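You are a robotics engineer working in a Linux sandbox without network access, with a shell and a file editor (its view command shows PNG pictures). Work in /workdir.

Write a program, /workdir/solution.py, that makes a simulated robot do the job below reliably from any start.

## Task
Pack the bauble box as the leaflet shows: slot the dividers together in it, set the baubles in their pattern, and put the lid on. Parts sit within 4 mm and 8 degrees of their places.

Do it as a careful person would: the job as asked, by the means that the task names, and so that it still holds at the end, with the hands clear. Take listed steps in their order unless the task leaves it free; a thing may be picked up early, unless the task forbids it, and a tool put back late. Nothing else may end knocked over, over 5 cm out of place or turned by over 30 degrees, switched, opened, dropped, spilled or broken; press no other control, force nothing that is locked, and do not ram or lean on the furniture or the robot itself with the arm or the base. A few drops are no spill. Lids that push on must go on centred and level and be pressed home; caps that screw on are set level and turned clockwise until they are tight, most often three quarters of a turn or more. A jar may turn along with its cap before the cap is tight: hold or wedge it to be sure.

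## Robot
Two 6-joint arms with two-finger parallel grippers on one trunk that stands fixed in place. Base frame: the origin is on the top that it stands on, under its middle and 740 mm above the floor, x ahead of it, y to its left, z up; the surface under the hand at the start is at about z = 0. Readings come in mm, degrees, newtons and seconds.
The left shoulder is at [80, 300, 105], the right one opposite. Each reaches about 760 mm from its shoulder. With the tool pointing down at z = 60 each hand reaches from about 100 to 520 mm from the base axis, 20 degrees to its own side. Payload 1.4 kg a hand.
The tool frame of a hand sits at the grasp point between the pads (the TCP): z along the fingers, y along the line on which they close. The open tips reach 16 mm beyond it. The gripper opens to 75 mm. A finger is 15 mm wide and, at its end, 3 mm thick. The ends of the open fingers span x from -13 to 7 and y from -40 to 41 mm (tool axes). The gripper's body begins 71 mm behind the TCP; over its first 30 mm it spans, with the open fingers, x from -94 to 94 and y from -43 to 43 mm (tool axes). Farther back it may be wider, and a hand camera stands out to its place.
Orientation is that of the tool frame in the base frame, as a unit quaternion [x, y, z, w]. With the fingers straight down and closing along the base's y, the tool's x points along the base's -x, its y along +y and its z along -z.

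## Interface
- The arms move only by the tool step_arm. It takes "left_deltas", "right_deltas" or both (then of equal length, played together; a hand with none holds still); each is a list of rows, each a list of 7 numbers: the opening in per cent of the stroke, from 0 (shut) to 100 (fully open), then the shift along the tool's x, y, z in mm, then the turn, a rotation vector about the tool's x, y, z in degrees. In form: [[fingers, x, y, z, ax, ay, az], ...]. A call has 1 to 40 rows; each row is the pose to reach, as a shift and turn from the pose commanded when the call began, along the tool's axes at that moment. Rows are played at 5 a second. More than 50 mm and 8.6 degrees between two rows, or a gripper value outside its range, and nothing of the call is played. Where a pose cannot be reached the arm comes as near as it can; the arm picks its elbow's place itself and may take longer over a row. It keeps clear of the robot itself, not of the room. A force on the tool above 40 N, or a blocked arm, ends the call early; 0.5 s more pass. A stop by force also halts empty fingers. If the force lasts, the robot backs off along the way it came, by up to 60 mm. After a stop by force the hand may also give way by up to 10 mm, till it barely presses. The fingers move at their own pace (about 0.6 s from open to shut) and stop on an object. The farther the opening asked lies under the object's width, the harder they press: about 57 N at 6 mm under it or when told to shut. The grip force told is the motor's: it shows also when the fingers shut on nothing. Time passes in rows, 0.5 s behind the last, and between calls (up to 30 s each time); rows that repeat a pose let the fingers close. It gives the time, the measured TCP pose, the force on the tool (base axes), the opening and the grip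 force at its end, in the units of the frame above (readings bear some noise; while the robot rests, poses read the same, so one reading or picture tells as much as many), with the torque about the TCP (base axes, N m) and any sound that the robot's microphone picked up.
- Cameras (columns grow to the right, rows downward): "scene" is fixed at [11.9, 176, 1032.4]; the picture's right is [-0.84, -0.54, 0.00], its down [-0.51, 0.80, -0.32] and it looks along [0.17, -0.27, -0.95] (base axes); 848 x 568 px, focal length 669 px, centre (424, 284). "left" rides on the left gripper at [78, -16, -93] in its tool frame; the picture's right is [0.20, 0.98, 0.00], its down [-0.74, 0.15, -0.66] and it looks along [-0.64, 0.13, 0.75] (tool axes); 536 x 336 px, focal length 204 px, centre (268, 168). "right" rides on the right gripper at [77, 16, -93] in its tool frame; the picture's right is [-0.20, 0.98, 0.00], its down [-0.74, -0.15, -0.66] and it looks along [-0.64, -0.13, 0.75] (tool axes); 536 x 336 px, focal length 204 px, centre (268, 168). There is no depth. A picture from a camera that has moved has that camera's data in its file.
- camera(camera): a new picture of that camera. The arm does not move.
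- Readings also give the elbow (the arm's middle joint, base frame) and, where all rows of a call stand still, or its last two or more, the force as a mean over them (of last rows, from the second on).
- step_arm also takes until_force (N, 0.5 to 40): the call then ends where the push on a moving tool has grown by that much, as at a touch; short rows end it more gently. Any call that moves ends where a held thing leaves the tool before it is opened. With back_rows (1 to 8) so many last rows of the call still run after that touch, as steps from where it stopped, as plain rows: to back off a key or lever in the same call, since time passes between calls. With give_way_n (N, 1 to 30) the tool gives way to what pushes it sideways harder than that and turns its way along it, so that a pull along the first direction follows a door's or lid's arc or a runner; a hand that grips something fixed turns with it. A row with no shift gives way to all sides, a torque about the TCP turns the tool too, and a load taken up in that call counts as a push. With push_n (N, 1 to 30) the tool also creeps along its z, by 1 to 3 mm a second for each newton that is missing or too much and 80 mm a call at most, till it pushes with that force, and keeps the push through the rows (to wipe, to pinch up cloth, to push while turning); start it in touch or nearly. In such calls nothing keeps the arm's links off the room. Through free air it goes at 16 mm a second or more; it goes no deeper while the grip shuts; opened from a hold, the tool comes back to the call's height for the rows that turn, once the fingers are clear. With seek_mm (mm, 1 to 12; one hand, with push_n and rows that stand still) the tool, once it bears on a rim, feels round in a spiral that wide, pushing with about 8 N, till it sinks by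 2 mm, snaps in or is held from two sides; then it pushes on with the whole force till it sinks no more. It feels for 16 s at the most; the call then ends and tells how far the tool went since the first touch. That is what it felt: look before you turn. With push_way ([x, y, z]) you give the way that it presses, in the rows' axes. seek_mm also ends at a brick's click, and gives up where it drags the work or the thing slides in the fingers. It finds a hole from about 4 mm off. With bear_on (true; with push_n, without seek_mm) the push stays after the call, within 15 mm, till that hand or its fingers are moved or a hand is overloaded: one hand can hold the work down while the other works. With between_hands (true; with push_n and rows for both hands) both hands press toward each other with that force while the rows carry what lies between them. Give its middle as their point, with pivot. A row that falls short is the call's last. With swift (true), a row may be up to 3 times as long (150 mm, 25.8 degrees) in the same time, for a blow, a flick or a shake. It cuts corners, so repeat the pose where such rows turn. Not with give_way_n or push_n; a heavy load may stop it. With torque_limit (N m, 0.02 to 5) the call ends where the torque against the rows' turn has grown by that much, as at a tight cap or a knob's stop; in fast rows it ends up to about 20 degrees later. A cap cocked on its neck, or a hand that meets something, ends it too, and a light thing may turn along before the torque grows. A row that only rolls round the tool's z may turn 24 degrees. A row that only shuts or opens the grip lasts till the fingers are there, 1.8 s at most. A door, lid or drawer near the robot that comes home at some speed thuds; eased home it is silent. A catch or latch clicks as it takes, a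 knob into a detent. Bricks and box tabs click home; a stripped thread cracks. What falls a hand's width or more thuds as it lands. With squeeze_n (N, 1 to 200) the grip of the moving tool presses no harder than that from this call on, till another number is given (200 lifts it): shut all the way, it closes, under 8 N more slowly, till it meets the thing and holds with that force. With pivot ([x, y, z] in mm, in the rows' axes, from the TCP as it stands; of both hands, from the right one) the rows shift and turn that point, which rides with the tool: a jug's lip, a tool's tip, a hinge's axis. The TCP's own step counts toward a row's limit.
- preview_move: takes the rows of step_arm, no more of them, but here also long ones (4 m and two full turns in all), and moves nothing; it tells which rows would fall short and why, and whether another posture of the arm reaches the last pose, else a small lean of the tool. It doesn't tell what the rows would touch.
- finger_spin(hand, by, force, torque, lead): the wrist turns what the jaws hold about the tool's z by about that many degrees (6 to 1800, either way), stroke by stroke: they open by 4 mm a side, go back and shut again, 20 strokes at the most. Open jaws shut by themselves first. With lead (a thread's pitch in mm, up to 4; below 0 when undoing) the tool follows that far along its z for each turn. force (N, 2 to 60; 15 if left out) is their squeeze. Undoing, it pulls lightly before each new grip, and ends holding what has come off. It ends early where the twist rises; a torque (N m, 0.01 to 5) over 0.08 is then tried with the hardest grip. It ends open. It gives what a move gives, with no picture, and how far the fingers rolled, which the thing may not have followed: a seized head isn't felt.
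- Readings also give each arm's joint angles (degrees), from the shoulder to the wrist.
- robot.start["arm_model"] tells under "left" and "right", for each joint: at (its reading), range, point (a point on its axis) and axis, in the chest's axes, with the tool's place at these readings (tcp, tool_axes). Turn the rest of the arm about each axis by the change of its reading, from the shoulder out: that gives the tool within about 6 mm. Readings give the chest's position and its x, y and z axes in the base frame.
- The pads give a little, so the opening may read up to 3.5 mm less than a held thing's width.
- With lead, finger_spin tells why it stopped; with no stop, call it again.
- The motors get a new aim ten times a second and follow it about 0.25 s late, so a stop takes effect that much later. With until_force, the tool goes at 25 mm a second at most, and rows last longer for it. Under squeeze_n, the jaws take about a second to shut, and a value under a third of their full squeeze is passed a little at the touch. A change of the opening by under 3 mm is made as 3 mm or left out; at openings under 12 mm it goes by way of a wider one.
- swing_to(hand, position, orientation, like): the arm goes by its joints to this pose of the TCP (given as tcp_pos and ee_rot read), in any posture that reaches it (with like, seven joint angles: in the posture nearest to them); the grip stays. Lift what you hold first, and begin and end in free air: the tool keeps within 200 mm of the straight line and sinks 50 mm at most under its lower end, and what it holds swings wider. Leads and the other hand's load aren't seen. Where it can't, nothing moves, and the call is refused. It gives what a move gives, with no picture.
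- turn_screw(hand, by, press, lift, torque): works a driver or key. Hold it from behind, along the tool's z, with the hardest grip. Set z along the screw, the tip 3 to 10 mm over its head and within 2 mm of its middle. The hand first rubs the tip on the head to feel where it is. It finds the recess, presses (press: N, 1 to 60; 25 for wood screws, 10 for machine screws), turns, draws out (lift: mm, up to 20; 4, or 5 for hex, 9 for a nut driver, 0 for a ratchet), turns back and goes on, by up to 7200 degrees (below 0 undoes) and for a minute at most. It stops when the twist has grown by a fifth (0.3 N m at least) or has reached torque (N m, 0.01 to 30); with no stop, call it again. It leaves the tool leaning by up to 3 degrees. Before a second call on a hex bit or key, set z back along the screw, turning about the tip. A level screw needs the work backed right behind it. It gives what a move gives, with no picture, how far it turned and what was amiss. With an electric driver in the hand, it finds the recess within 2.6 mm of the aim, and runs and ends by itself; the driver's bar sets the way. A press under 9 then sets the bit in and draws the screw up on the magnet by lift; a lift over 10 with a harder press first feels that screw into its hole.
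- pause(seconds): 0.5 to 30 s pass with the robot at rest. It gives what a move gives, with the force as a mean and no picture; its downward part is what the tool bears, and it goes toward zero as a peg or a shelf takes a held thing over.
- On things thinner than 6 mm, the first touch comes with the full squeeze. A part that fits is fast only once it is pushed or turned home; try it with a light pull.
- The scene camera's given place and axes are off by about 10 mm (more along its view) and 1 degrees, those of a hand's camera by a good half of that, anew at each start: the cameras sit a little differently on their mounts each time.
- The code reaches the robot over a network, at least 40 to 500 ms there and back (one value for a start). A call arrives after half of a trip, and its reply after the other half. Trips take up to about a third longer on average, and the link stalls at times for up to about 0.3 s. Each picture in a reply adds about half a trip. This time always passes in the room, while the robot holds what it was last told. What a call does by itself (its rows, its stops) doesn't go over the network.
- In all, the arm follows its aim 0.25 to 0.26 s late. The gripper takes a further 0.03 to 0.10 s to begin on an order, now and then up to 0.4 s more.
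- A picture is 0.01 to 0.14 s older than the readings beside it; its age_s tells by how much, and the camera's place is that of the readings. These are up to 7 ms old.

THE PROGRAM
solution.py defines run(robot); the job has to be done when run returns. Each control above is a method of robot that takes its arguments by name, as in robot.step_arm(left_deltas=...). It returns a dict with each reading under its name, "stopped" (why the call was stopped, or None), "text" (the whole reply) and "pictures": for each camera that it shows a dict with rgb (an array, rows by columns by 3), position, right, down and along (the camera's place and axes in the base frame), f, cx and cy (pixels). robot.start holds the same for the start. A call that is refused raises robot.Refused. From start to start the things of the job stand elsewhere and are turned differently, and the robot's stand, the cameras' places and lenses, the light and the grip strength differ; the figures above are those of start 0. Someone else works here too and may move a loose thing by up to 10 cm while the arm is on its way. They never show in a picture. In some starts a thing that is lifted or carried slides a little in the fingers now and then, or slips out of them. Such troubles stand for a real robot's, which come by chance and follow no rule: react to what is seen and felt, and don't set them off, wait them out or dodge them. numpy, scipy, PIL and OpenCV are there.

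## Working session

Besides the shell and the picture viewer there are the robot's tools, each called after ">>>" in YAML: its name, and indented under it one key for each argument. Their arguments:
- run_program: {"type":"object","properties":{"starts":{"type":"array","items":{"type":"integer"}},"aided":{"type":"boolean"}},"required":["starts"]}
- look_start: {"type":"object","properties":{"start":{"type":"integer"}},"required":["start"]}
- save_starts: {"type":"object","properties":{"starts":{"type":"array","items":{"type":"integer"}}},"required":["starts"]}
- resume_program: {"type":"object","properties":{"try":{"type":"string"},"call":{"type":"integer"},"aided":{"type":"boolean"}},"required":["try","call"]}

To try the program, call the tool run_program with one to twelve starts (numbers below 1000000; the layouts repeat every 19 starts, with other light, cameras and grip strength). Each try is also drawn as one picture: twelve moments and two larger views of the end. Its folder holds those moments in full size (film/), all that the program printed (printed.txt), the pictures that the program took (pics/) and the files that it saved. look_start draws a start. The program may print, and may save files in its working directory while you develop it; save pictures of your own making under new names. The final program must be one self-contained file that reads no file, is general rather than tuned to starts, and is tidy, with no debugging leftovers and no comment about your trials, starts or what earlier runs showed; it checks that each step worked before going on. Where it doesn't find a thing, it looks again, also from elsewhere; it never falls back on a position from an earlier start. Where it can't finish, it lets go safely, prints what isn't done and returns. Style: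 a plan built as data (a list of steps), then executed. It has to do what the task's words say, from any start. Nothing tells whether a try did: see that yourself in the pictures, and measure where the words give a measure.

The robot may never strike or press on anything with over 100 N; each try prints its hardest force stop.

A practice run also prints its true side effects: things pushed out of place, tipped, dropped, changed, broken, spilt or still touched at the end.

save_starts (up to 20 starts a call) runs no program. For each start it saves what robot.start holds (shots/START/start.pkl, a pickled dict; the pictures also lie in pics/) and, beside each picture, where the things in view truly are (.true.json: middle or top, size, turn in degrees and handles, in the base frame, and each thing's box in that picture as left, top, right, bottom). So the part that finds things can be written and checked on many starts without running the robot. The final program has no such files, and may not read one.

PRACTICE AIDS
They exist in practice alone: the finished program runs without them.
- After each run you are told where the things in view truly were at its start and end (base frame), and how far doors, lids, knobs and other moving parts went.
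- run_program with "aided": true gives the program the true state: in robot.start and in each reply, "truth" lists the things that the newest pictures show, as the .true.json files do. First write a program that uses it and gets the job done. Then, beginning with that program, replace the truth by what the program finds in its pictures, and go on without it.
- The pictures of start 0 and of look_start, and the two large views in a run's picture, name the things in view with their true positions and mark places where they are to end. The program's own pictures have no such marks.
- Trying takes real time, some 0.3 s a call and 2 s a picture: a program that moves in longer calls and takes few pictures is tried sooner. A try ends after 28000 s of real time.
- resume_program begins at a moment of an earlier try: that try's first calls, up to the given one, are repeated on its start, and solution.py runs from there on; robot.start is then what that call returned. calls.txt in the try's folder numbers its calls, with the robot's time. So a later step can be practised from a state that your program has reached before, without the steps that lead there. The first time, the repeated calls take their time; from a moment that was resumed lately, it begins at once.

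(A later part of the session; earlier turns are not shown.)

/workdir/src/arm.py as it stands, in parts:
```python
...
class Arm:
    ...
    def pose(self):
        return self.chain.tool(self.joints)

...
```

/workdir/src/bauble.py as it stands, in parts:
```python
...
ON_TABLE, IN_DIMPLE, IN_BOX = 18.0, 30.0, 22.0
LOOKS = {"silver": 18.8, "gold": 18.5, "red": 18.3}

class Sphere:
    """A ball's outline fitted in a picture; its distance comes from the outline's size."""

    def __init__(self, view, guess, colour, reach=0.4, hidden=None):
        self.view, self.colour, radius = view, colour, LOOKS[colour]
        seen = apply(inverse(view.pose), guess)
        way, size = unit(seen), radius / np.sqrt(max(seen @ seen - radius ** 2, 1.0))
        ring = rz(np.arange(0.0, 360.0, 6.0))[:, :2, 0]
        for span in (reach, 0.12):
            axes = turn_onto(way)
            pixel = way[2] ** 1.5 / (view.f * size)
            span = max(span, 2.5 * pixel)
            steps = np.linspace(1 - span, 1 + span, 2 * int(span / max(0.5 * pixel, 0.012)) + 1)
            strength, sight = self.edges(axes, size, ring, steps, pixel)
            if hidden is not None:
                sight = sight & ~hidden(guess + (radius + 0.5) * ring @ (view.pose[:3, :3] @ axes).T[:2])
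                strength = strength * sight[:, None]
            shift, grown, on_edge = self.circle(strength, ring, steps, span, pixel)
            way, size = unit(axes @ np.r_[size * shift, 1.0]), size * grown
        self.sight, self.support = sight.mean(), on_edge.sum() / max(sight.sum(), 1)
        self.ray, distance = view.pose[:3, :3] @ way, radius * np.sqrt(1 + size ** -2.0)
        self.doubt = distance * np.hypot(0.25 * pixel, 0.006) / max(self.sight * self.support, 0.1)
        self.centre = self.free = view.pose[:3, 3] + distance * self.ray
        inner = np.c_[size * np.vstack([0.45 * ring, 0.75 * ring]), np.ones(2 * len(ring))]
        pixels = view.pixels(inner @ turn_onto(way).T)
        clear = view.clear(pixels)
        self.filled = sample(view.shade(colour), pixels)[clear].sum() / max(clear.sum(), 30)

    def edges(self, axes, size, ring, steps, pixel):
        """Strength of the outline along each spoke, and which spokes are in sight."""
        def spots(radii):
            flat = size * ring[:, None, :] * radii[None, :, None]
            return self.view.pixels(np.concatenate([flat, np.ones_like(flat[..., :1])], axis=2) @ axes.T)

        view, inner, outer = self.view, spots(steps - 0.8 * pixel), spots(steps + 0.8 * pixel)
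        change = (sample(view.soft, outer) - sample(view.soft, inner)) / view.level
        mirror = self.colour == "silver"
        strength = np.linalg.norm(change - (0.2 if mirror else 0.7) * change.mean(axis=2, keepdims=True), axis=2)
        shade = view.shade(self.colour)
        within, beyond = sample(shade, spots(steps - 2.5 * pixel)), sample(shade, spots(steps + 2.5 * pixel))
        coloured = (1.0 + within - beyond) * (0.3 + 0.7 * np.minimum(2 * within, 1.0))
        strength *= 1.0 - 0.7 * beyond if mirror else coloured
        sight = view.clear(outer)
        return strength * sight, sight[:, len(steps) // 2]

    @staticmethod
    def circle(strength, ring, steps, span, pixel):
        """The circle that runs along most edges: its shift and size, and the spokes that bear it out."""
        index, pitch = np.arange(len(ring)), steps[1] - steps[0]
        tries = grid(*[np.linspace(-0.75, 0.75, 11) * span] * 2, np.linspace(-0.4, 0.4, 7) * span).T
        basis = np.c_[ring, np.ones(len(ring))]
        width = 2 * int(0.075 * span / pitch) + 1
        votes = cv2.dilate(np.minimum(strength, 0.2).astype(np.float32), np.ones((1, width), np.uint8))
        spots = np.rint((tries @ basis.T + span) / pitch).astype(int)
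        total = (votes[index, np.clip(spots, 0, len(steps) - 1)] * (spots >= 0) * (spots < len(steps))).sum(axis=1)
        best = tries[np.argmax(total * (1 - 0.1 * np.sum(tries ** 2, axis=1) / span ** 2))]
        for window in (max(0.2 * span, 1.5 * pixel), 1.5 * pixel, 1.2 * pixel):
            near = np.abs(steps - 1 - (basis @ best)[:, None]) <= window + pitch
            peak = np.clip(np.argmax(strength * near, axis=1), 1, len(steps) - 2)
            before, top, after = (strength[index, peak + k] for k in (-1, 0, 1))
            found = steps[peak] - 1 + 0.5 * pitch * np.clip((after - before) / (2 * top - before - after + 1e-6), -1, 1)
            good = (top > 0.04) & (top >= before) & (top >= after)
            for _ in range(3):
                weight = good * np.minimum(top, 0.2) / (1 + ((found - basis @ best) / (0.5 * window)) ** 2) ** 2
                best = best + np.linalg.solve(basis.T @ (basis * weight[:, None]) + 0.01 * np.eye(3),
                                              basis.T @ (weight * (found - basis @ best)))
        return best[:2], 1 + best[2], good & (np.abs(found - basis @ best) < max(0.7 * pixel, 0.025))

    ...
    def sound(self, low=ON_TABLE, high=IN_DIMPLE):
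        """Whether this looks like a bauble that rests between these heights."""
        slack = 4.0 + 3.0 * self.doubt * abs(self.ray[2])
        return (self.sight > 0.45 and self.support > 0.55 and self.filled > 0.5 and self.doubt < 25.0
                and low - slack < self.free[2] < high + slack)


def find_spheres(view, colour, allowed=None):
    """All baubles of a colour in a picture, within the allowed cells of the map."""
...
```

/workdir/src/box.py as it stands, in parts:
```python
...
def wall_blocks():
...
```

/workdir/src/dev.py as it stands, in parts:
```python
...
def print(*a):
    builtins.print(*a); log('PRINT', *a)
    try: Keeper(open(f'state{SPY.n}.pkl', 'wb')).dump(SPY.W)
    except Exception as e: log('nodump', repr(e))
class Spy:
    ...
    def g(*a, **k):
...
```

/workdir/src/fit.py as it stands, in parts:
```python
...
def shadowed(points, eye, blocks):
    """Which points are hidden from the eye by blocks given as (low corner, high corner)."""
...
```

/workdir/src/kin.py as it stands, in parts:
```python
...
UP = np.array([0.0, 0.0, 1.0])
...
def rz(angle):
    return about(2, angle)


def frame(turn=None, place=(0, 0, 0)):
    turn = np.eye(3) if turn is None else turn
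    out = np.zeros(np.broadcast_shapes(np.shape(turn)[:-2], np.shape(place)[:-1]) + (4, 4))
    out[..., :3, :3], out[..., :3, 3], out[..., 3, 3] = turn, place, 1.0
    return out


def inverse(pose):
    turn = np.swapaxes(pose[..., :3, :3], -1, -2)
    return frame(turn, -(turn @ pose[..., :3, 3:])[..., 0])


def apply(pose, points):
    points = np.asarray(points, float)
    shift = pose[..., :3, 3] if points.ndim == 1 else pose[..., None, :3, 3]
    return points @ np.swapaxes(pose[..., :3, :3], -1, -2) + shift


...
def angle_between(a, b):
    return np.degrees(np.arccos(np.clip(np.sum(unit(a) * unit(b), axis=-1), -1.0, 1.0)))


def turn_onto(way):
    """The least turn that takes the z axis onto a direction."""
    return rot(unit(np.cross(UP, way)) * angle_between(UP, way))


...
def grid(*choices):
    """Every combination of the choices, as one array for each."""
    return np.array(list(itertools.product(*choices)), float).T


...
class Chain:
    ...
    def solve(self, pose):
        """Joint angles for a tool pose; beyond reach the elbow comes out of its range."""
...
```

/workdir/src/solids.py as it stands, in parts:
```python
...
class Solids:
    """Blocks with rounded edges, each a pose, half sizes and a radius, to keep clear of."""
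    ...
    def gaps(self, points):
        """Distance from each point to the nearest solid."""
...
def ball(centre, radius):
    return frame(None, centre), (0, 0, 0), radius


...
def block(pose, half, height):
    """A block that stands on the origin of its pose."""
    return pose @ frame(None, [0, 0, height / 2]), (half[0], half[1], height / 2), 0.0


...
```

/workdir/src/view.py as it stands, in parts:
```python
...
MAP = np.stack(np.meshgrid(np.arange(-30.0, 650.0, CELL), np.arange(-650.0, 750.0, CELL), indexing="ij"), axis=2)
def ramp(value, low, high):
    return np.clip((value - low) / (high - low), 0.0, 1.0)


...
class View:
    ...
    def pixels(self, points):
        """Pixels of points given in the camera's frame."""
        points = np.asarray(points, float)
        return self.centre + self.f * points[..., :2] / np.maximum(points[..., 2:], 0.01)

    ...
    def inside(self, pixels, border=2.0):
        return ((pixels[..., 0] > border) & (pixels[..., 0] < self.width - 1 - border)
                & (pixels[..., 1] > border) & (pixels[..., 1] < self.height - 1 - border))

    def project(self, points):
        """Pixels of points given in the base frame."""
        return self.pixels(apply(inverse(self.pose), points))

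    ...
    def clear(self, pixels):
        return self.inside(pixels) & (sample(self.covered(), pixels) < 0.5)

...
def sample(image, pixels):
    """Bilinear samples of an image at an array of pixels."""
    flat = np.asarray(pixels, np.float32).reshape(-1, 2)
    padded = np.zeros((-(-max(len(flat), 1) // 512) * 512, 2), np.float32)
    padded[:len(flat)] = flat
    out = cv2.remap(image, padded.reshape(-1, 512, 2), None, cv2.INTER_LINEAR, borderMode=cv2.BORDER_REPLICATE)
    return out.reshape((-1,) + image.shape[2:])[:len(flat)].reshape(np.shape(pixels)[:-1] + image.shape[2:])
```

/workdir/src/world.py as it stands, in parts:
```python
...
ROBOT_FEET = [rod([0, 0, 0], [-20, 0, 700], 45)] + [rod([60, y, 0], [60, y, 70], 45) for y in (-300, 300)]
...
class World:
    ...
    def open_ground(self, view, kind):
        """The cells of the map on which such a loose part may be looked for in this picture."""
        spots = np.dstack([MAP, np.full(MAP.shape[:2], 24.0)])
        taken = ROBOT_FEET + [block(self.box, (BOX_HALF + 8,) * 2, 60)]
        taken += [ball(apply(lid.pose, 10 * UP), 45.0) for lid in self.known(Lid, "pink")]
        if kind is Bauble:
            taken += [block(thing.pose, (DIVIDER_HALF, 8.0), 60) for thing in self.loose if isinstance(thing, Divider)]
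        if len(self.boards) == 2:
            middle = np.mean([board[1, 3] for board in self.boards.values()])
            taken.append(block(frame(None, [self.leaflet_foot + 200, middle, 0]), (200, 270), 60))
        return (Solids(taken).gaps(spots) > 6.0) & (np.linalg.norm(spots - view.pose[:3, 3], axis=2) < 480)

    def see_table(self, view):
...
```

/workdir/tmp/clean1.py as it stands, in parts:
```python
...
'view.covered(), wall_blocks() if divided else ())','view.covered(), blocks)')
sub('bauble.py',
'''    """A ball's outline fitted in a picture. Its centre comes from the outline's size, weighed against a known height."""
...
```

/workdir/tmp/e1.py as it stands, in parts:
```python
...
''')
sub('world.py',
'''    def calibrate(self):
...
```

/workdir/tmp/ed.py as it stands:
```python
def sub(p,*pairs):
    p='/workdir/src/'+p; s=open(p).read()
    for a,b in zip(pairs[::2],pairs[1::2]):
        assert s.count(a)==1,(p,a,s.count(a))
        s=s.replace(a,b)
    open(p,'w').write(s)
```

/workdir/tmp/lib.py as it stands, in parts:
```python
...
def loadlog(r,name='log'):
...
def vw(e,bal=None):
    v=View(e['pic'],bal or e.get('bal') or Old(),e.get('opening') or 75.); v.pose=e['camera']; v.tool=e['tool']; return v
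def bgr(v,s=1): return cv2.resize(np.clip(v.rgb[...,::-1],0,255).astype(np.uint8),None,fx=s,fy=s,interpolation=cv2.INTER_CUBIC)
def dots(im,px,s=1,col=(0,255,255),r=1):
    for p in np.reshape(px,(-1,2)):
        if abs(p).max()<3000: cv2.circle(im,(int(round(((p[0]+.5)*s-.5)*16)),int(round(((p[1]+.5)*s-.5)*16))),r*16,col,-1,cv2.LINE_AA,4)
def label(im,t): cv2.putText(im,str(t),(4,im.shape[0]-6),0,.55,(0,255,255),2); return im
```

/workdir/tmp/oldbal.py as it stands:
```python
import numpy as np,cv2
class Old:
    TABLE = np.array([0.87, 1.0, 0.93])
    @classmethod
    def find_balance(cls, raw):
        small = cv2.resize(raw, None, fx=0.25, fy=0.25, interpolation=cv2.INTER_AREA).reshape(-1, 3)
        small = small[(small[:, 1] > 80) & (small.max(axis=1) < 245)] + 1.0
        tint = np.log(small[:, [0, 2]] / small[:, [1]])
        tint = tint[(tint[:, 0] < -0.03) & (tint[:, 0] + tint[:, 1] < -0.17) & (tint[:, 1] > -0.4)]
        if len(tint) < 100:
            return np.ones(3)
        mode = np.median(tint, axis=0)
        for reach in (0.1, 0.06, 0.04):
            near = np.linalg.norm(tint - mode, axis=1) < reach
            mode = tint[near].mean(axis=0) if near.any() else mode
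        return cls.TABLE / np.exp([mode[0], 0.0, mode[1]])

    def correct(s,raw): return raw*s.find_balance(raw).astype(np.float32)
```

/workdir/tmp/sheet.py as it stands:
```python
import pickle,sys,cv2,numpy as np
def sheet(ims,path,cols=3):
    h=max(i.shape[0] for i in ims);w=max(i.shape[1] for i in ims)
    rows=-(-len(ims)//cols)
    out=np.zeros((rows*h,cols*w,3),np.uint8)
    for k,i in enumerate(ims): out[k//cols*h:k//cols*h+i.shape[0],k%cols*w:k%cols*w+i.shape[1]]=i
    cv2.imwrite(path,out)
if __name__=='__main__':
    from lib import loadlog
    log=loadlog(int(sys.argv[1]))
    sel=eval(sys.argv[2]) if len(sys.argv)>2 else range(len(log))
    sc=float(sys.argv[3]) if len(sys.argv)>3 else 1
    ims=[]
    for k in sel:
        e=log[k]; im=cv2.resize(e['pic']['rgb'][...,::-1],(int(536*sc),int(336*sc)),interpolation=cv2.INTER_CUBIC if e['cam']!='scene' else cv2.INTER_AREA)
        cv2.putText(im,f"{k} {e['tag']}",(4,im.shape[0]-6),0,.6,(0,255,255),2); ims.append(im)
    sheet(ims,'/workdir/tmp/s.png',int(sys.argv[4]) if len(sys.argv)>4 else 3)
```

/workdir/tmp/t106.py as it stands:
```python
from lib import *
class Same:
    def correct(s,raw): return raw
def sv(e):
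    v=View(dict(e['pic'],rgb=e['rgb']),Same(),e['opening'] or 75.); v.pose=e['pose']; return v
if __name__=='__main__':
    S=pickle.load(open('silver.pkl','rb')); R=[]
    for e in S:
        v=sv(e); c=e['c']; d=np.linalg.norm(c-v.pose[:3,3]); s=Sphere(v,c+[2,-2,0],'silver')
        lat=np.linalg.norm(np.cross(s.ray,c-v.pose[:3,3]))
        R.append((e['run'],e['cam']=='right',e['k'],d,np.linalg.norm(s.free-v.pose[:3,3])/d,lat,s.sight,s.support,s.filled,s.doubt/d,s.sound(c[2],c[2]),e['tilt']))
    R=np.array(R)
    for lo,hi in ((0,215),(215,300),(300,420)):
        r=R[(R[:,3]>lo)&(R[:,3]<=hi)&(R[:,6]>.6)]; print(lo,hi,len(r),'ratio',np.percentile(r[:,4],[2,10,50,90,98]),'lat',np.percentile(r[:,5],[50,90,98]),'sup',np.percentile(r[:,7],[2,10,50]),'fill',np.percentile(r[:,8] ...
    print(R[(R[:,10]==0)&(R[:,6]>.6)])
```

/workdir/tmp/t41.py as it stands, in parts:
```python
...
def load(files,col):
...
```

View /workdir/tmp/s.png

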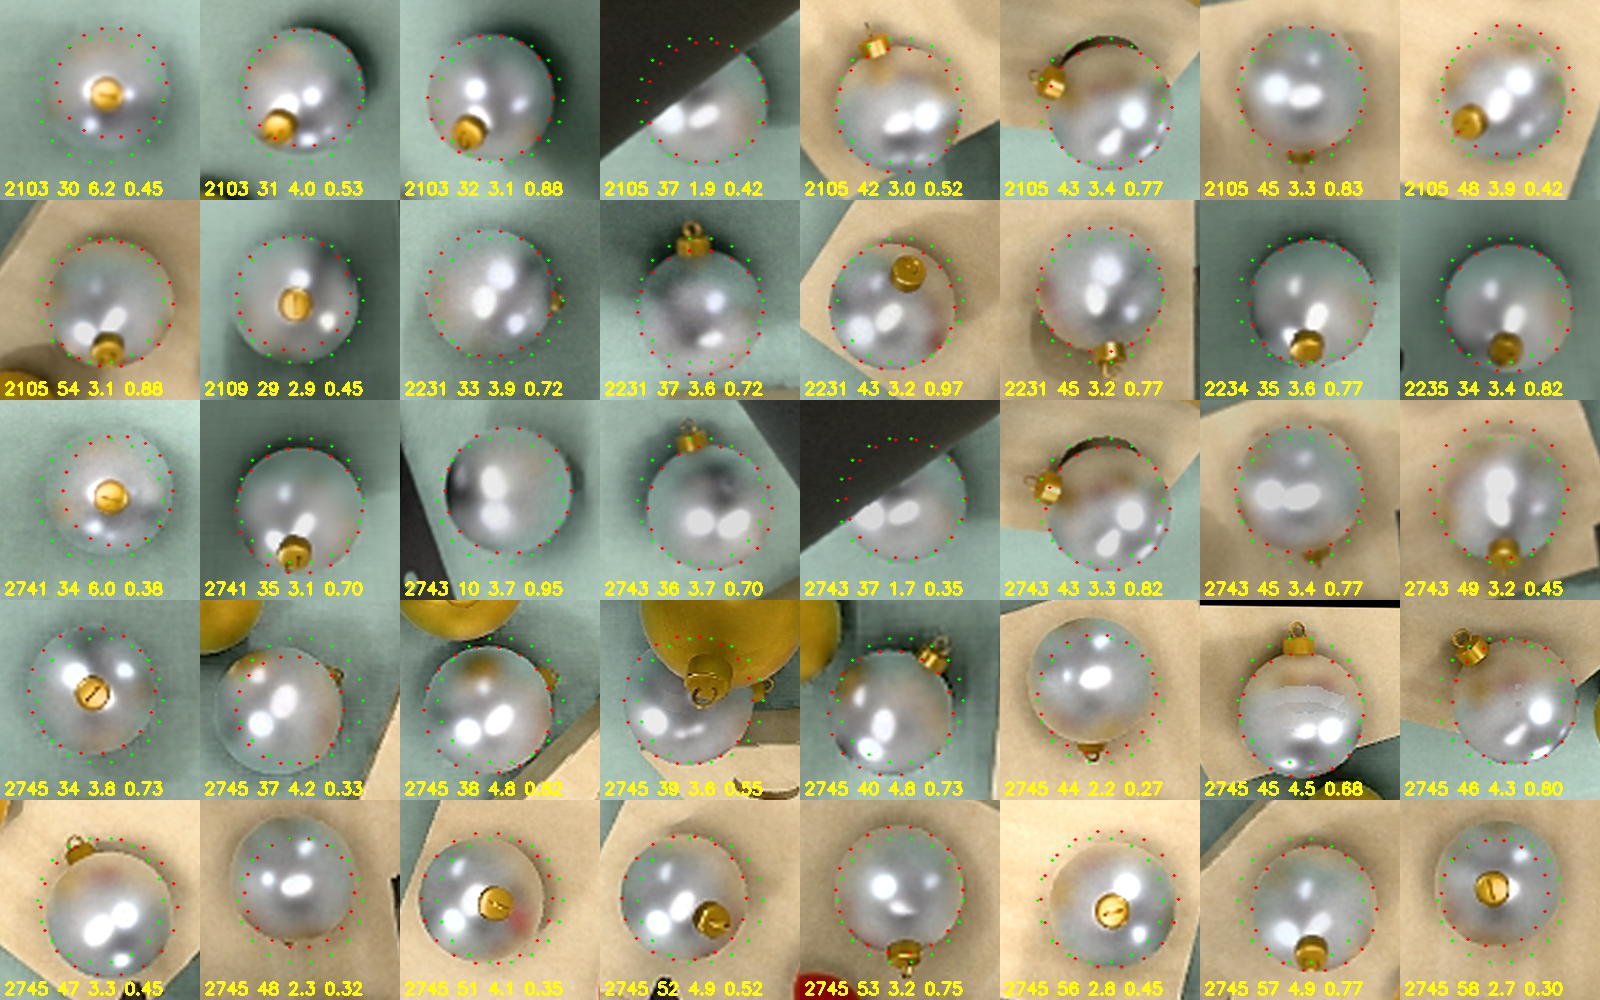

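```bash
cd /workdir/tmp && cp ../src/bauble.py bauble_old.py && sed -n 1,25p ../src/kin.py && grep -n "Sphere(" ../src/*.py | grep -v dev.py && python3 - <<'E'
from ed import sub
sub('bauble.py','''        mirror = self.colour == "silver"
        strength = np.linalg.norm(change - (0.2 if mirror else 0.7) * change.mean(axis=2, keepdims=True), axis=2)
        shade = view.shade(self.colour)
        within, beyond = sample(shade, spots(steps - 2.5 * pixel)), sample(shade, spots(steps + 2.5 * pixel))
        coloured = (1.0 + within - beyond) * (0.3 + 0.7 * np.minimum(2 * within, 1.0))
        strength *= 1.0 - 0.7 * beyond if mirror else coloured
''','''        shade = view.shade(self.colour)
        within, beyond = sample(shade, spots(steps - 2.5 * pixel)), sample(shade, spots(steps + 2.5 * pixel))
        if self.colour == "silver":
            slow = median_filter(change, (1, 2 * int(P[0] * pixel / (steps[1] - steps[0])) + 1, 1), mode="mirror")
            change = uniform_filter1d(change - slow, P[1], axis=0, mode="wrap")
            strength = P[2] * np.linalg.norm(change, axis=2) * (1.0 - 0.7 * beyond)
        else:
            strength = np.linalg.norm(change - 0.7 * change.mean(axis=2, keepdims=True), axis=2)
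            strength *= (1.0 + within - beyond) * (0.3 + 0.7 * np.minimum(2 * within, 1.0))
''', '''LOOKS = {''','''from scipy.ndimage import median_filter, uniform_filter1d
P = [4, 3, 3.0, 0.4]
LOOKS = {''', '''np.linspace(-0.4, 0.4, 7) * span).T''','''np.linspace(-P[3], P[3], 7) * span).T''')
E
cat > t108.py <<'E'
from t106 import *
import lib
S=[e for e in pickle.load(open('silver.pkl','rb'))]; V=[sv(e) for e in S]
def ev(tag):
    R=[]; rng=np.random.default_rng(0)
    for e,v in zip(S,V):
        c=e['c']; d=np.linalg.norm(c-v.pose[:3,3]); ss=[lib.Sphere(v,c+np.r_[rng.normal(0,2.5,2),rng.uniform(-5,5)],'silver',r) for r in (.3,.4)]
        for s in ss:
            lat=np.linalg.norm(np.cross(s.ray,c-v.pose[:3,3]))
            R.append((np.linalg.norm(s.free-v.pose[:3,3])/d,lat if e['run']!=2745 and e['tilt']<5 else np.nan,s.sight,s.support,s.filled,s.sound(c[2],c[2]),d*np.radians(angle_between(ss[0].ray,ss[1].ray))))
    r=np.array(R); r=r[r[:,2]>.6]
    print(tag,'ratio',np.percentile(r[:,0],[2,10,50,90,98]).round(3)*100,'lat',np.nanpercentile(r[:,1],[50,90,98]),'sup',np.percentile(r[:,3],[2,10,50]),'fill',np.percentile(r[:,4],[2,10]),f'sound {r[:,5].mean():.2f} disagree {(r[:,6]>1).mean():.2f}')
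new=lib.Sphere
exec(open('bauble_old.py').read(),lib.__dict__); ev('old'); lib.Sphere=new
for p in ([4,3,3,.4],[4,1,3,.4],[3,3,3,.4],[6,3,3,.4],[4,3,2,.4],[4,3,5,.4],[4,3,3,.15],[4,3,5,.15],[6,3,3,.15]):
    lib.P[:]=p; ev(p)
E
python3 t108.py
```

```text
"""Packs the bauble box: four dividers, nine baubles and the lid, as the steps in PLAN list them.

The arms first calibrate themselves on the box and find the parts with their hand cameras. For each step a hand
looks at a part, takes it, looks at the box from above it, sets it in and looks whether it sits right.
"""
import collections
import itertools

import cv2
import numpy as np
from scipy.spatial.transform import Rotation


# Geometry. Lengths are in mm and angles in degrees; poses are 4 x 4 matrices, or stacks of them.

UP = np.array([0.0, 0.0, 1.0])
DOWN = np.diag([-1.0, 1.0, -1.0])


def rot(vec):
    return cv2.Rodrigues(np.radians(np.asarray(vec, float)))[0]


def rotvec(matrix):
    sine = np.array([matrix[2, 1] - matrix[1, 2], matrix[0, 2] - matrix[2, 0], matrix[1, 0] - matrix[0, 1]]) / 2
../src/bauble.py:102:        sphere = Sphere(view, np.r_[MAP[cell], 24.0], colour)
../src/things.py:199:        sphere, boxed = Sphere(view, self.place, self.colour, 0.3, hidden=world.hider(view)), world.in_box(self.place)
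../src/things.py:227:        sphere = Sphere(view, centre, self.colour, 0.3)
../src/things.py:248:            sphere = Sphere(view, self.place, self.colour)
old ratio [ 96.2  98.7 100.  104.1 118.1] lat [1.29 3.04 6.71] sup [0.3  0.5  0.78] fill [0.45 0.5 ] sound 0.80 disagree 0.14
[4, 3, 3, 0.4] ratio [ 97.4  98.6  99.8 101.4 108.2] lat [1.25 2.79 3.81] sup [0.25 0.44 0.82] fill [0.46 0.5 ] sound 0.75 disagree 0.09
[4, 1, 3, 0.4] ratio [ 96.9  98.6  99.8 101.5 108.5] lat [1.23 2.85 3.79] sup [0.25 0.44 0.78] fill [0.46 0.5 ] sound 0.75 disagree 0.12
[3, 3, 3, 0.4] ratio [ 95.3  98.4  99.6 101.  109.8] lat [1.23 3.03 4.16] sup [0.21 0.42 0.82] fill [0.45 0.5 ] sound 0.75 disagree 0.09
[6, 3, 3, 0.4] ratio [ 95.9  98.2  99.5 103.3 109.6] lat [1.3  2.92 4.24] sup [0.23 0.38 0.68] fill [0.46 0.5 ] sound 0.64 disagree 0.17
[4, 3, 2, 0.4] ratio [ 96.2  98.6  99.8 101.3 110.7] lat [1.27 3.07 4.49] sup [0.17 0.38 0.8 ] fill [0.46 0.5 ] sound 0.73 disagree 0.10
[4, 3, 5, 0.4] ratio [ 95.9  98.6  99.8 101.3 107.7] lat [1.21 2.89 3.72] sup [0.26 0.47 0.82] fill [0.47 0.5 ] sound 0.75 disagree 0.07
[4, 3, 3, 0.15] ratio [ 97.7  98.7  99.8 101.5 105.9] lat [1.26 2.85 3.69] sup [0.22 0.45 0.82] fill [0.46 0.5 ] sound 0.79 disagree 0.10
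[4, 3, 5, 0.15] ratio [ 97.2  98.6  99.8 101.3 106.3] lat [1.23 2.86 3.75] sup [0.24 0.48 0.82] fill [0.46 0.5 ] sound 0.77 disagree 0.08
[6, 3, 3, 0.15] ratio [ 96.9  98.4  99.5 101.6 106.8] lat [1.29 2.86 4.95] sup [0.2  0.4  0.68] fill [0.46 0.5 ] sound 0.67 disagree 0.16
```

```bash
cd /workdir/tmp && cat > t107.py <<'E'
from t106 import *
import lib
lib.P[:]=eval(sys.argv[1])
S=pickle.load(open('silver.pkl','rb')); ims=[]; rng=np.random.default_rng(0)
for n,e in enumerate(S):
    v=sv(e); c=e['c']; d=np.linalg.norm(c-v.pose[:3,3]); s=Sphere(v,c+np.r_[rng.normal(0,2.5,2),rng.uniform(-5,5)],'silver',0.3)
    lat=np.linalg.norm(np.cross(s.ray,c-v.pose[:3,3]))
    if s.sight>.6 and (s.support<.55):
        seen=apply(inverse(v.pose),c); axes=turn_onto(seen)
        sp=np.stack(np.meshgrid(*[np.arange(-30,30,.3)]*2),axis=2); px=v.pixels(np.dstack([sp,np.full(sp.shape[:2],d)])@axes.T)
        im=np.uint8(np.clip((cv2.remap(v.rgb,np.float32(px),None,cv2.INTER_CUBIC)[...,::-1]/v.level-.85)*400+128,0,255))
        f=apply(inverse(v.pose),s.free)@axes; ring=rz(np.arange(0,360,20))[:,:2,0]
        dots(im,((f[:2]+18.8*ring)*d/f[2]+30)/.3,col=(0,0,255))
        ims.append(label(im,f"{e['run']} {e['k']} {lat:.1f} {s.support:.2f}"))
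print(len(ims)); sheet(ims[:40],'s.png',8)
E
python3 t107.py "[4,3,5,.15]"
```

```text
34
```

View /workdir/tmp/s.png

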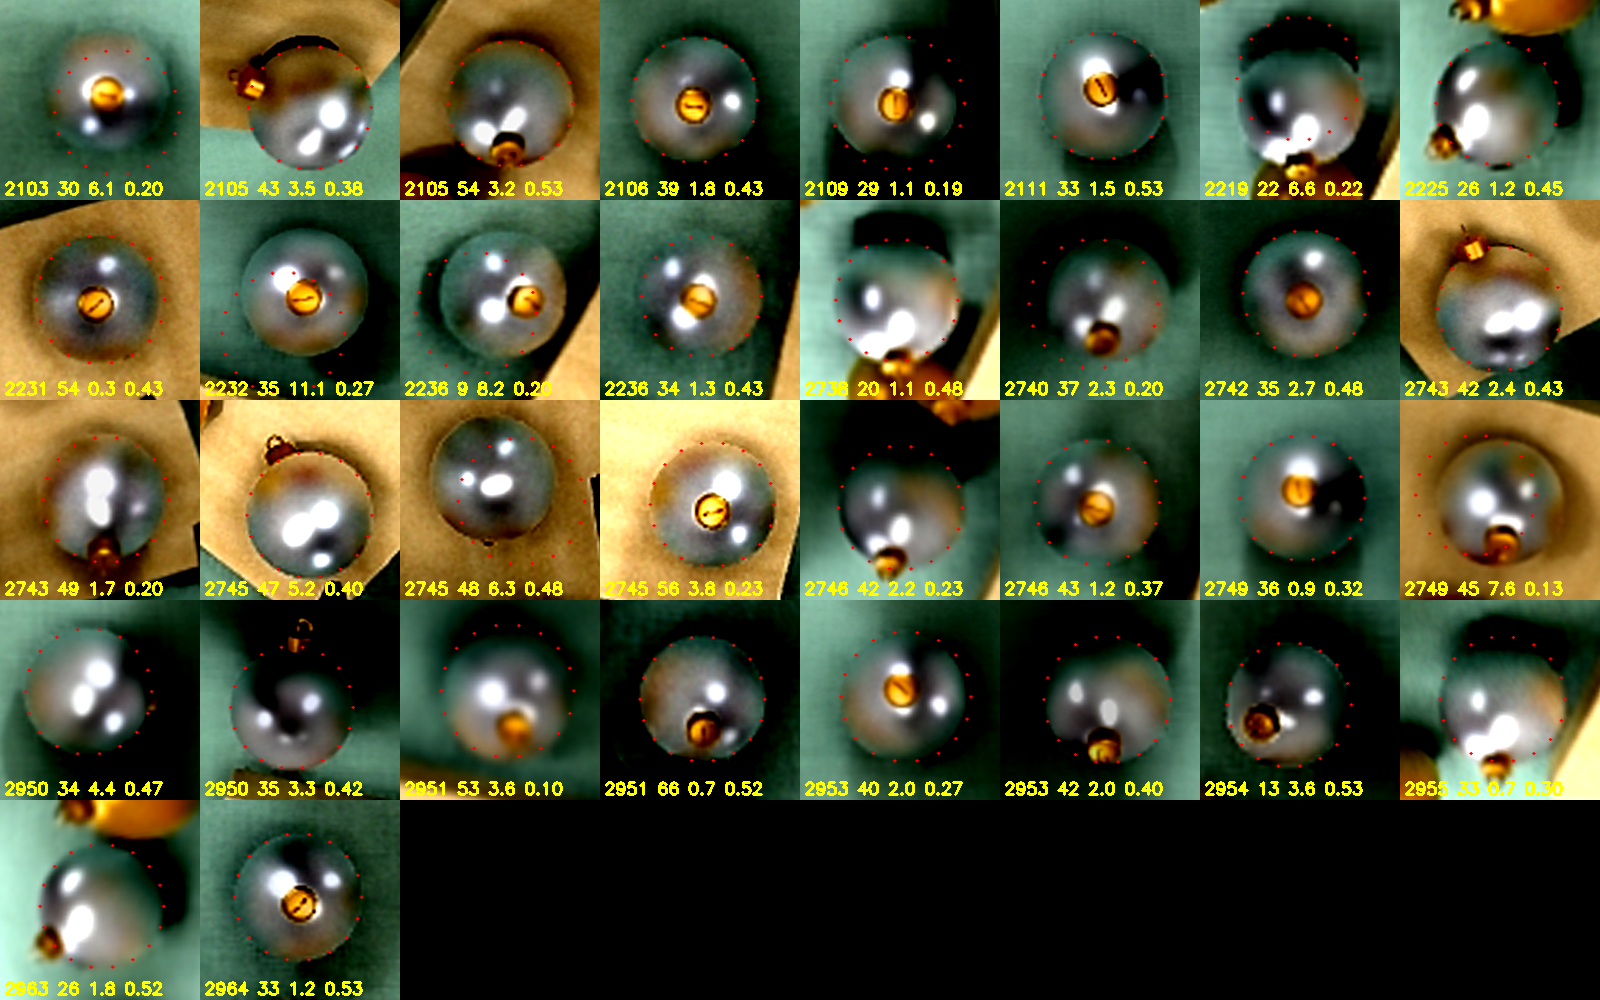

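```bash
cd /workdir/tmp && python3 - <<'E'
from ed import sub
sub('bauble.py','''            change = uniform_filter1d(change - slow, P[1], axis=0, mode="wrap")
            strength = P[2] * np.linalg.norm(change, axis=2) * (1.0 - 0.7 * beyond)
''','''            change = uniform_filter1d(change - P[4] * slow, P[1], axis=0, mode="wrap")
            strength = P[2] * np.linalg.norm(change, axis=2) * (1.0 - 0.7 * beyond)
''','P = [4, 3, 3.0, 0.4]','P = [4, 3, 3.0, 0.4, 1.0, 0.01]',
'''                best = best + np.linalg.solve(basis.T @ (basis * weight[:, None]) + 0.01 * np.eye(3),
                                              basis.T @ (weight * (found - basis @ best)))''',
'''                best = best + np.linalg.solve(basis.T @ (basis * weight[:, None]) + np.diag([0.01, 0.01, P[5]]),
                                              basis.T @ (weight * (found - basis @ best)) - [0, 0, P[5] * best[2]])''')
s=open('t108.py').read(); s=s[:s.index('for p in (')]+'''for p in eval(sys.argv[1]):
    lib.P[:]=p; ev(p)
'''; open('t108.py','w').write(s)
E
python3 t108.py "[[4,1,1,.1,0,.01],[4,1,1,.1,0,1],[4,3,2,.1,0,1],[4,3,2,.1,.5,1],[4,3,3,.1,.5,1],[4,3,3,.1,.75,1],[4,3,4,.1,.75,1],[4,3,4,.1,.75,3],[4,3,4,.1,.75,.3],[3,3,4,.1,.75,1],[4,3,5,.1,.9,1],[4,5,4,.1,.75,1]]"
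```

```text
old ratio [ 96.2  98.7 100.  104.1 118.1] lat [1.29 3.04 6.71] sup [0.3  0.5  0.78] fill [0.45 0.5 ] sound 0.80 disagree 0.14
[4, 1, 1, 0.1, 0, 0.01] ratio [ 96.9  98.7  99.9 101.5 105.1] lat [1.27 3.11 5.24] sup [0.28 0.54 0.78] fill [0.45 0.5 ] sound 0.83 disagree 0.12
[4, 1, 1, 0.1, 0, 1] ratio [ 97.9  98.9  99.9 101.2 102.1] lat [1.26 2.9  4.91] sup [0.29 0.53 0.8 ] fill [0.46 0.5 ] sound 0.83 disagree 0.09
[4, 3, 2, 0.1, 0, 1] ratio [ 96.3  98.7  99.9 101.2 102.6] lat [1.29 3.16 5.11] sup [0.33 0.5  0.82] fill [0.45 0.5 ] sound 0.82 disagree 0.17
[4, 3, 2, 0.1, 0.5, 1] ratio [ 98.3  98.9  99.9 101.1 102.2] lat [1.24 2.85 4.04] sup [0.34 0.63 0.85] fill [0.46 0.5 ] sound 0.86 disagree 0.07
[4, 3, 3, 0.1, 0.5, 1] ratio [ 98.1  98.8  99.9 101.1 102.4] lat [1.22 2.89 4.98] sup [0.41 0.62 0.85] fill [0.46 0.5 ] sound 0.86 disagree 0.09
[4, 3, 3, 0.1, 0.75, 1] ratio [ 98.3  98.8  99.9 101.1 102.3] lat [1.22 2.85 4.16] sup [0.29 0.63 0.87] fill [0.46 0.5 ] sound 0.86 disagree 0.07
[4, 3, 4, 0.1, 0.75, 1] ratio [ 98.2  98.8  99.9 101.  102.6] lat [1.22 2.85 3.79] sup [0.32 0.64 0.87] fill [0.46 0.5 ] sound 0.87 disagree 0.08
[4, 3, 4, 0.1, 0.75, 3] ratio [ 98.1  98.8  99.9 101.2 102.1] lat [1.22 2.86 3.87] sup [0.33 0.6  0.87] fill [0.46 0.51] sound 0.84 disagree 0.09
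[4, 3, 4, 0.1, 0.75, 0.3] ratio [ 97.8  98.8  99.9 101.2 103. ] lat [1.19 2.84 3.77] sup [0.37 0.63 0.87] fill [0.46 0.5 ] sound 0.87 disagree 0.07
[3, 3, 4, 0.1, 0.75, 1] ratio [ 98.1  98.8  99.8 101.  102.2] lat [1.21 2.83 3.8 ] sup [0.42 0.7  0.88] fill [0.46 0.5 ] sound 0.88 disagree 0.08
[4, 3, 5, 0.1, 0.9, 1] ratio [ 98.2  98.8  99.9 101.1 102.3] lat [1.22 2.85 3.78] sup [0.21 0.6  0.85] fill [0.46 0.5 ] sound 0.85 disagree 0.08
[4, 5, 4, 0.1, 0.75, 1] ratio [ 98.1  98.9  99.9 101.1 102.4] lat [1.19 2.85 4.27] sup [0.33 0.63 0.88] fill [0.46 0.5 ] sound 0.86 disagree 0.08
```

```bash
cd /workdir/tmp && cp bauble_old.py ../src/bauble.py && python3 - <<'E'
from ed import sub
sub('kin.py','from scipy.spatial.transform import Rotation\n','from scipy.ndimage import median_filter, uniform_filter1d\nfrom scipy.spatial.transform import Rotation\n')
sub('bauble.py','''        mirror = self.colour == "silver"
        strength = np.linalg.norm(change - (0.2 if mirror else 0.7) * change.mean(axis=2, keepdims=True), axis=2)
        shade = view.shade(self.colour)
        within, beyond = sample(shade, spots(steps - 2.5 * pixel)), sample(shade, spots(steps + 2.5 * pixel))
        coloured = (1.0 + within - beyond) * (0.3 + 0.7 * np.minimum(2 * within, 1.0))
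        strength *= 1.0 - 0.7 * beyond if mirror else coloured
''','''        shade = view.shade(self.colour)
        within, beyond = sample(shade, spots(steps - 2.5 * pixel)), sample(shade, spots(steps + 2.5 * pixel))
        if self.mirror:
            slow = median_filter(change, (1, 2 * int(3.0 * pixel / (steps[1] - steps[0])) + 1, 1), mode="mirror")
            change = uniform_filter1d(change - 0.75 * slow, 3, axis=0, mode="wrap")
            strength = 4.0 * np.linalg.norm(change, axis=2) * (1.0 - 0.7 * beyond)
        else:
            strength = np.linalg.norm(change - 0.7 * change.mean(axis=2, keepdims=True), axis=2)
            strength *= (1.0 + within - beyond) * (0.3 + 0.7 * np.minimum(2 * within, 1.0))
''','''    @staticmethod
    def circle(strength, ring, steps, span, pixel):''','''    def circle(self, strength, ring, steps, span, pixel):''',
'''        tries = grid(*[np.linspace(-0.75, 0.75, 11) * span] * 2, np.linspace(-0.4, 0.4, 7) * span).T
''','''        shifts, sizes = ((17, np.linspace(-0.1, 0.1, 3)) if self.mirror else (11, np.linspace(-0.4, 0.4, 7)))
        tries = span * grid(*[np.linspace(-0.75, 0.75, shifts)] * 2, sizes).T
''','''    """A ball's outline fitted in a picture; its distance comes from the outline's size."""
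''','''    """A ball's outline fitted in a picture; its distance comes from the outline's size.

    The rim of a silver ball mirrors the ground, so only faint, sharp edges of about the expected size count there.
    """
''','''        self.view, self.colour, radius = view, colour, LOOKS[colour]
''','''        self.view, self.colour, self.mirror, radius = view, colour, colour == "silver", LOOKS[colour]
''','''        self.filled = sample(view.shade(colour), pixels)[clear].sum() / max(clear.sum(), 30)
''','''        self.filled = sample(view.shade(colour), pixels)[clear].sum() / max(clear.sum(), 30) + 0.12 * self.mirror
''')
sub('bauble.py','''shifts, sizes = ((17, np.linspace(-0.1, 0.1, 3)) if self.mirror else (11, np.linspace(-0.4, 0.4, 7)))''','''shifts, sizes = (17, np.linspace(-0.1, 0.1, 3)) if self.mirror else (11, np.linspace(-0.4, 0.4, 7))''')
s=open('t108.py').read(); s=s[:s.index('for p in eval')]+"ev('new')\n"; open('t108.py','w').write(s)
E
python3 t108.py; cat > t109.py <<'E'
from lib import *
import lib
from multiprocessing import Pool
if len(sys.argv)>1: exec(open('bauble_old.py').read(),lib.__dict__)
def f(d):
    run=int(d.split("/")[-1][:4]); out=[]; hit=n=0
    if os.path.getsize(d+"/log.pkl")<1e5: return [],0,0
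    log=loadlog(run); T={}
    for e in log:
        for t in e['truth']: T.setdefault(t['name'],t)
    foot=max(t['centre'][0] for e in log[:20] for t in e['truth'] if 'divider' in t['name'])+40 if 'green divider' in T else 500
    for k,e in enumerate(log[:70]):
        v=vw(e)
        if 'calibrate' in e['tag'] or e['held'] or not any(x in e['tag'] for x in ('search','inspect')): continue
        for t in e['truth']: T[t['name']]=t
        spots=np.dstack([MAP,np.full(MAP.shape[:2],24.)])
        taken=ROBOT_FEET+[block(e['box'],(80,80),60),block(frame(None,[foot+200,e['box'][1,3],0]),(200,270),60)]
        if 'window lid' in T: taken.append(ball(np.array(T['window lid']['centre'])-11*UP,45.))
        ok=(Solids(taken).gaps(spots)>6)&(np.linalg.norm(spots-v.pose[:3,3],axis=2)<480)
        c=np.array(T['silver bauble']['centre'],float) if 'silver bauble' in T else np.zeros(3)
        found=False
        for s in lib.find_spheres(v,'silver',ok):
            if np.linalg.norm(np.cross(s.ray,c-v.pose[:3,3]))<12: found=True
            elif s.sound(18,18) or s.sound(30,34):
                im=cv2.resize(cv2.getRectSubPix(bgr(v),(90,90),tuple(map(float,v.project(s.free)))),None,fx=2,fy=2); out.append(label(im,f'{run} {k} {s.support:.2f} {s.filled:.2f}'))
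        px=v.project(c)
        if v.inside(px,20) and v.clear(px) and ok[np.unravel_index(np.argmin(np.linalg.norm(MAP-c[:2],axis=2)),ok.shape)] and angle_between(v.pose[:3,3]-c,UP)<60 and any(t['name']=='silver bauble' for t in e['truth']): n+=1; hit+=found
    return out,hit,n
with Pool(2) as p: R=p.map(f,sorted(glob.glob('/workdir/runs/2[279][0-9][0-9]_l')))
ims=sum((r[0] for r in R),[]); print('false',len(ims),'hit',sum(r[1] for r in R),'of',sum(r[2] for r in R))
if ims: sheet(ims[:45],'s.png',9)
E
python3 t109.py old; python3 t109.py
```

```text
old ratio [ 96.2  98.7 100.  104.1 118.1] lat [1.29 3.04 6.71] sup [0.3  0.5  0.78] fill [0.45 0.5 ] sound 0.80 disagree 0.14
new ratio [ 96.8  98.6  99.8 101.2 103.5] lat [1.21 2.81 3.72] sup [0.42 0.66 0.88] fill [0.57 0.62] sound 0.94 disagree 0.07
false 1 hit 83 of 98
false 39 hit 94 of 98
```

View /workdir/tmp/s.png

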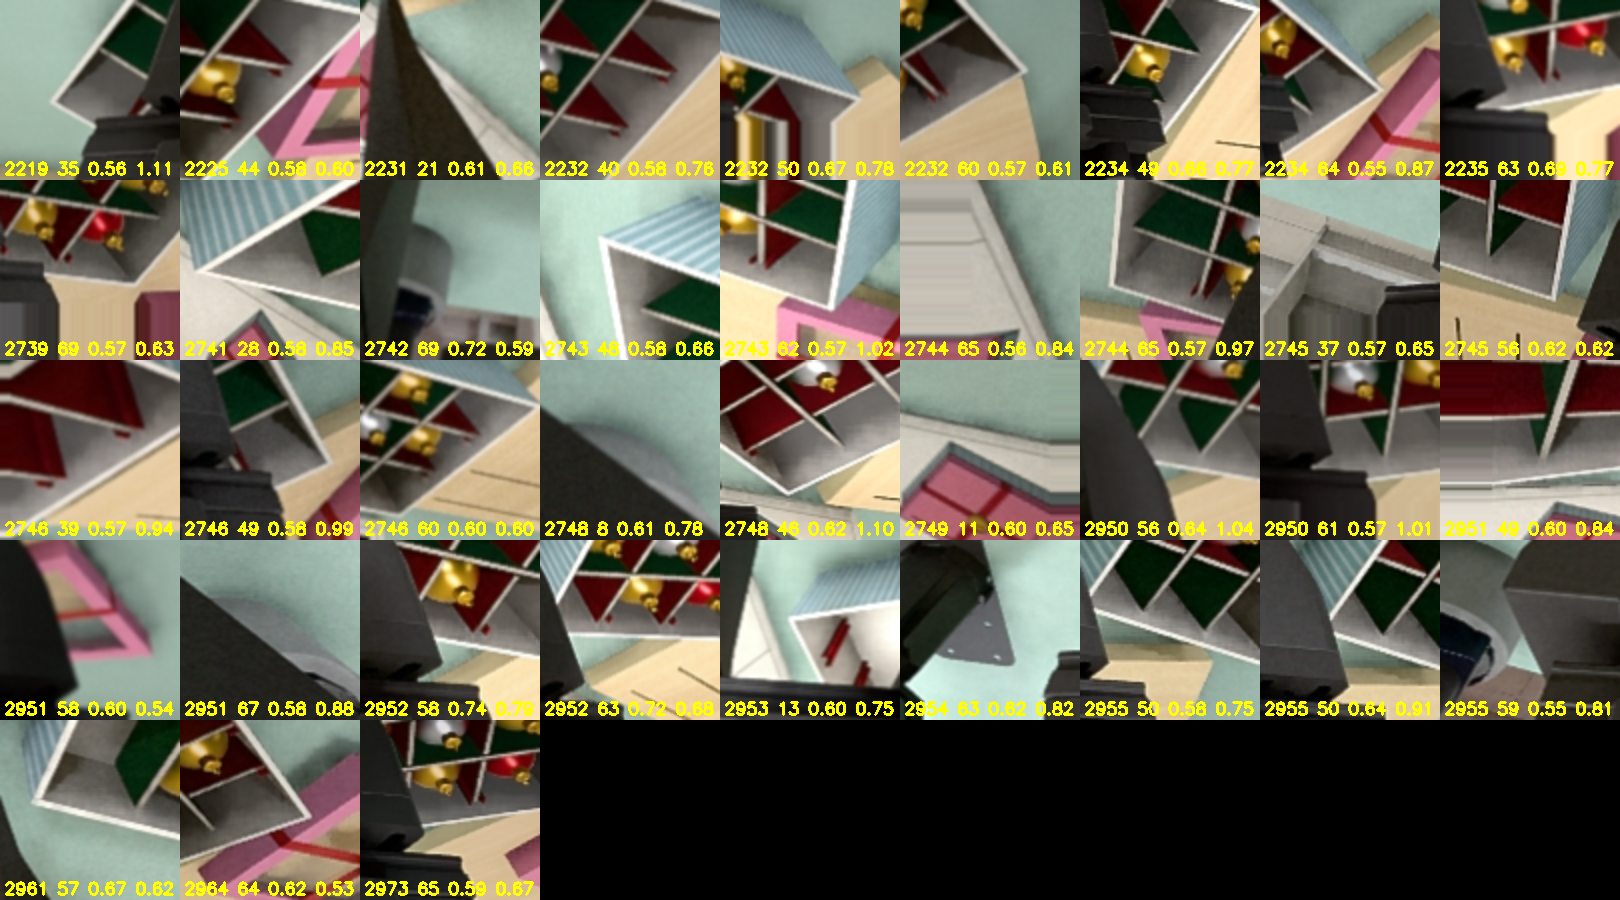

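```bash
cd /workdir/tmp && grep -n "def shadowed" -A14 ../src/*.py | cut -d- -f3- && cat > t110.py <<'E'
from t106 import *
S=pickle.load(open('silver.pkl','rb')); R=[]
for e in S:
    v=sv(e); c=e['c']; s=Sphere(v,c,'silver',.3)
    if s.sight<.6: continue
    seen=apply(inverse(v.pose),s.free); g=grid(range(-15,16),range(-15,16)).T; g=g[np.hypot(*g.T)<15]
    px=v.pixels(np.c_[g,np.full(len(g),np.linalg.norm(seen))]@turn_onto(seen).T)
    t=sample(v.soft.min(axis=2),px)[v.clear(px)]
    R.append((t.max()/np.median(t),t.max()/v.level,np.median(t)/v.level))
print(np.percentile(R,[0,1,5,50,95],axis=0))
E
python3 t110.py
```

```text
../src/fit.py:14:def shadowed(points, eye, blocks):
    """Which points are hidden from the eye by blocks given as (low corner, high corner)."""
    if not len(blocks):
        return np.zeros(len(points), bool)
    blocks = np.asarray(blocks, float)
    way = (points - eye)[:, None, :]
    way = np.where(np.abs(way) < 1e-6, 1e-6, way)
    first, second = (blocks[:, 0] + 0.15 - eye) / way, (blocks[:, 1] - 0.15 - eye) / way
    enter, leave = np.minimum(first, second).max(axis=2), np.maximum(first, second).min(axis=2)
    return ((enter < leave) & (enter < 1.0) & (leave > 0.0)).any(axis=1)


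def edge_samples(view, pose, edge, blocks=(), covered=None):
    """Model points along an edge that are in sight, with their pixels and outward normals."""
    ends = apply(pose, [edge.a, edge.b])
[[1.33 0.99 0.54]
 [1.44 1.05 0.65]
 [1.5  1.1  0.66]
 [1.67 1.22 0.73]
 [1.84 1.35 0.81]]
```

```bash
cd /workdir/tmp && python3 - <<'E'
from ed import sub
sub('bauble.py','''        inner = np.c_[size * np.vstack([0.45 * ring, 0.75 * ring]), np.ones(2 * len(ring))]
        pixels = view.pixels(inner @ turn_onto(way).T)
        clear = view.clear(pixels)
        self.filled = sample(view.shade(colour), pixels)[clear].sum() / max(clear.sum(), 30) + 0.12 * self.mirror
''','''        inner = np.multiply.outer([0.15, 0.3, 0.45, 0.6, 0.75], size * ring)
        pixels = view.pixels(np.dstack([inner, np.ones(inner.shape[:2])]) @ turn_onto(way).T)
        clear, light = view.clear(pixels), sample(view.soft, pixels).min(axis=2) + 1.0
        self.filled = (sample(view.shade(colour), pixels) * clear)[2::2].sum() / max(clear[2::2].sum(), 30)
        if self.mirror:
            self.filled = (self.filled + 0.12) * ramp(light.max() / np.median(light), 1.15, 1.3)
''','''    The rim of a silver ball mirrors the ground, so only faint, sharp edges of about the expected size count there.
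''','''    A silver ball mirrors the ground at its rim: it takes faint, sharp edges of the expected size, and a highlight.
''')
sub('world.py','''        return (Solids(taken).gaps(spots) > 6.0) & (np.linalg.norm(spots - view.pose[:3, 3], axis=2) < 480)
''','''        back, eye = inverse(self.box), view.pose[:3, 3]
        hidden = shadowed(apply(back, spots.reshape(-1, 3)), apply(back, eye), wall_blocks()).reshape(MAP.shape[:2])
        free = (Solids(taken).gaps(spots) > 6.0) & (np.linalg.norm(spots - eye, axis=2) < 480)
        return free & ~hidden if kind is Bauble else free
''')
s=open('t109.py').read()
s=s.replace("        c=np.array(T['silver","        back=inverse(e['box']); ok&=~shadowed(apply(back,spots.reshape(-1,3)),apply(back,v.pose[:3,3]),wall_blocks()).reshape(ok.shape)\n        c=np.array(T['silver"); open('t109.py','w').write(s)
E
python3 t108.py; python3 t109.py; grep -n "open_ground" ../src/*.py
```

```text
old ratio [ 96.2  98.7 100.  104.1 118.1] lat [1.29 3.04 6.71] sup [0.3  0.5  0.78] fill [0.45 0.5 ] sound 0.80 disagree 0.14
new ratio [ 96.8  98.6  99.8 101.2 103.5] lat [1.21 2.81 3.72] sup [0.42 0.66 0.88] fill [0.57 0.62] sound 0.94 disagree 0.07
false 6 hit 94 of 98
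../src/things.py:76:                for fit in find_dividers(view, colour, world.open_ground(view, cls))]
../src/things.py:168:                for sphere in find_spheres(view, colour, world.open_ground(view, cls)) if world.rested(sphere)]
../src/world.py:211:    def open_ground(self, view, kind):
```

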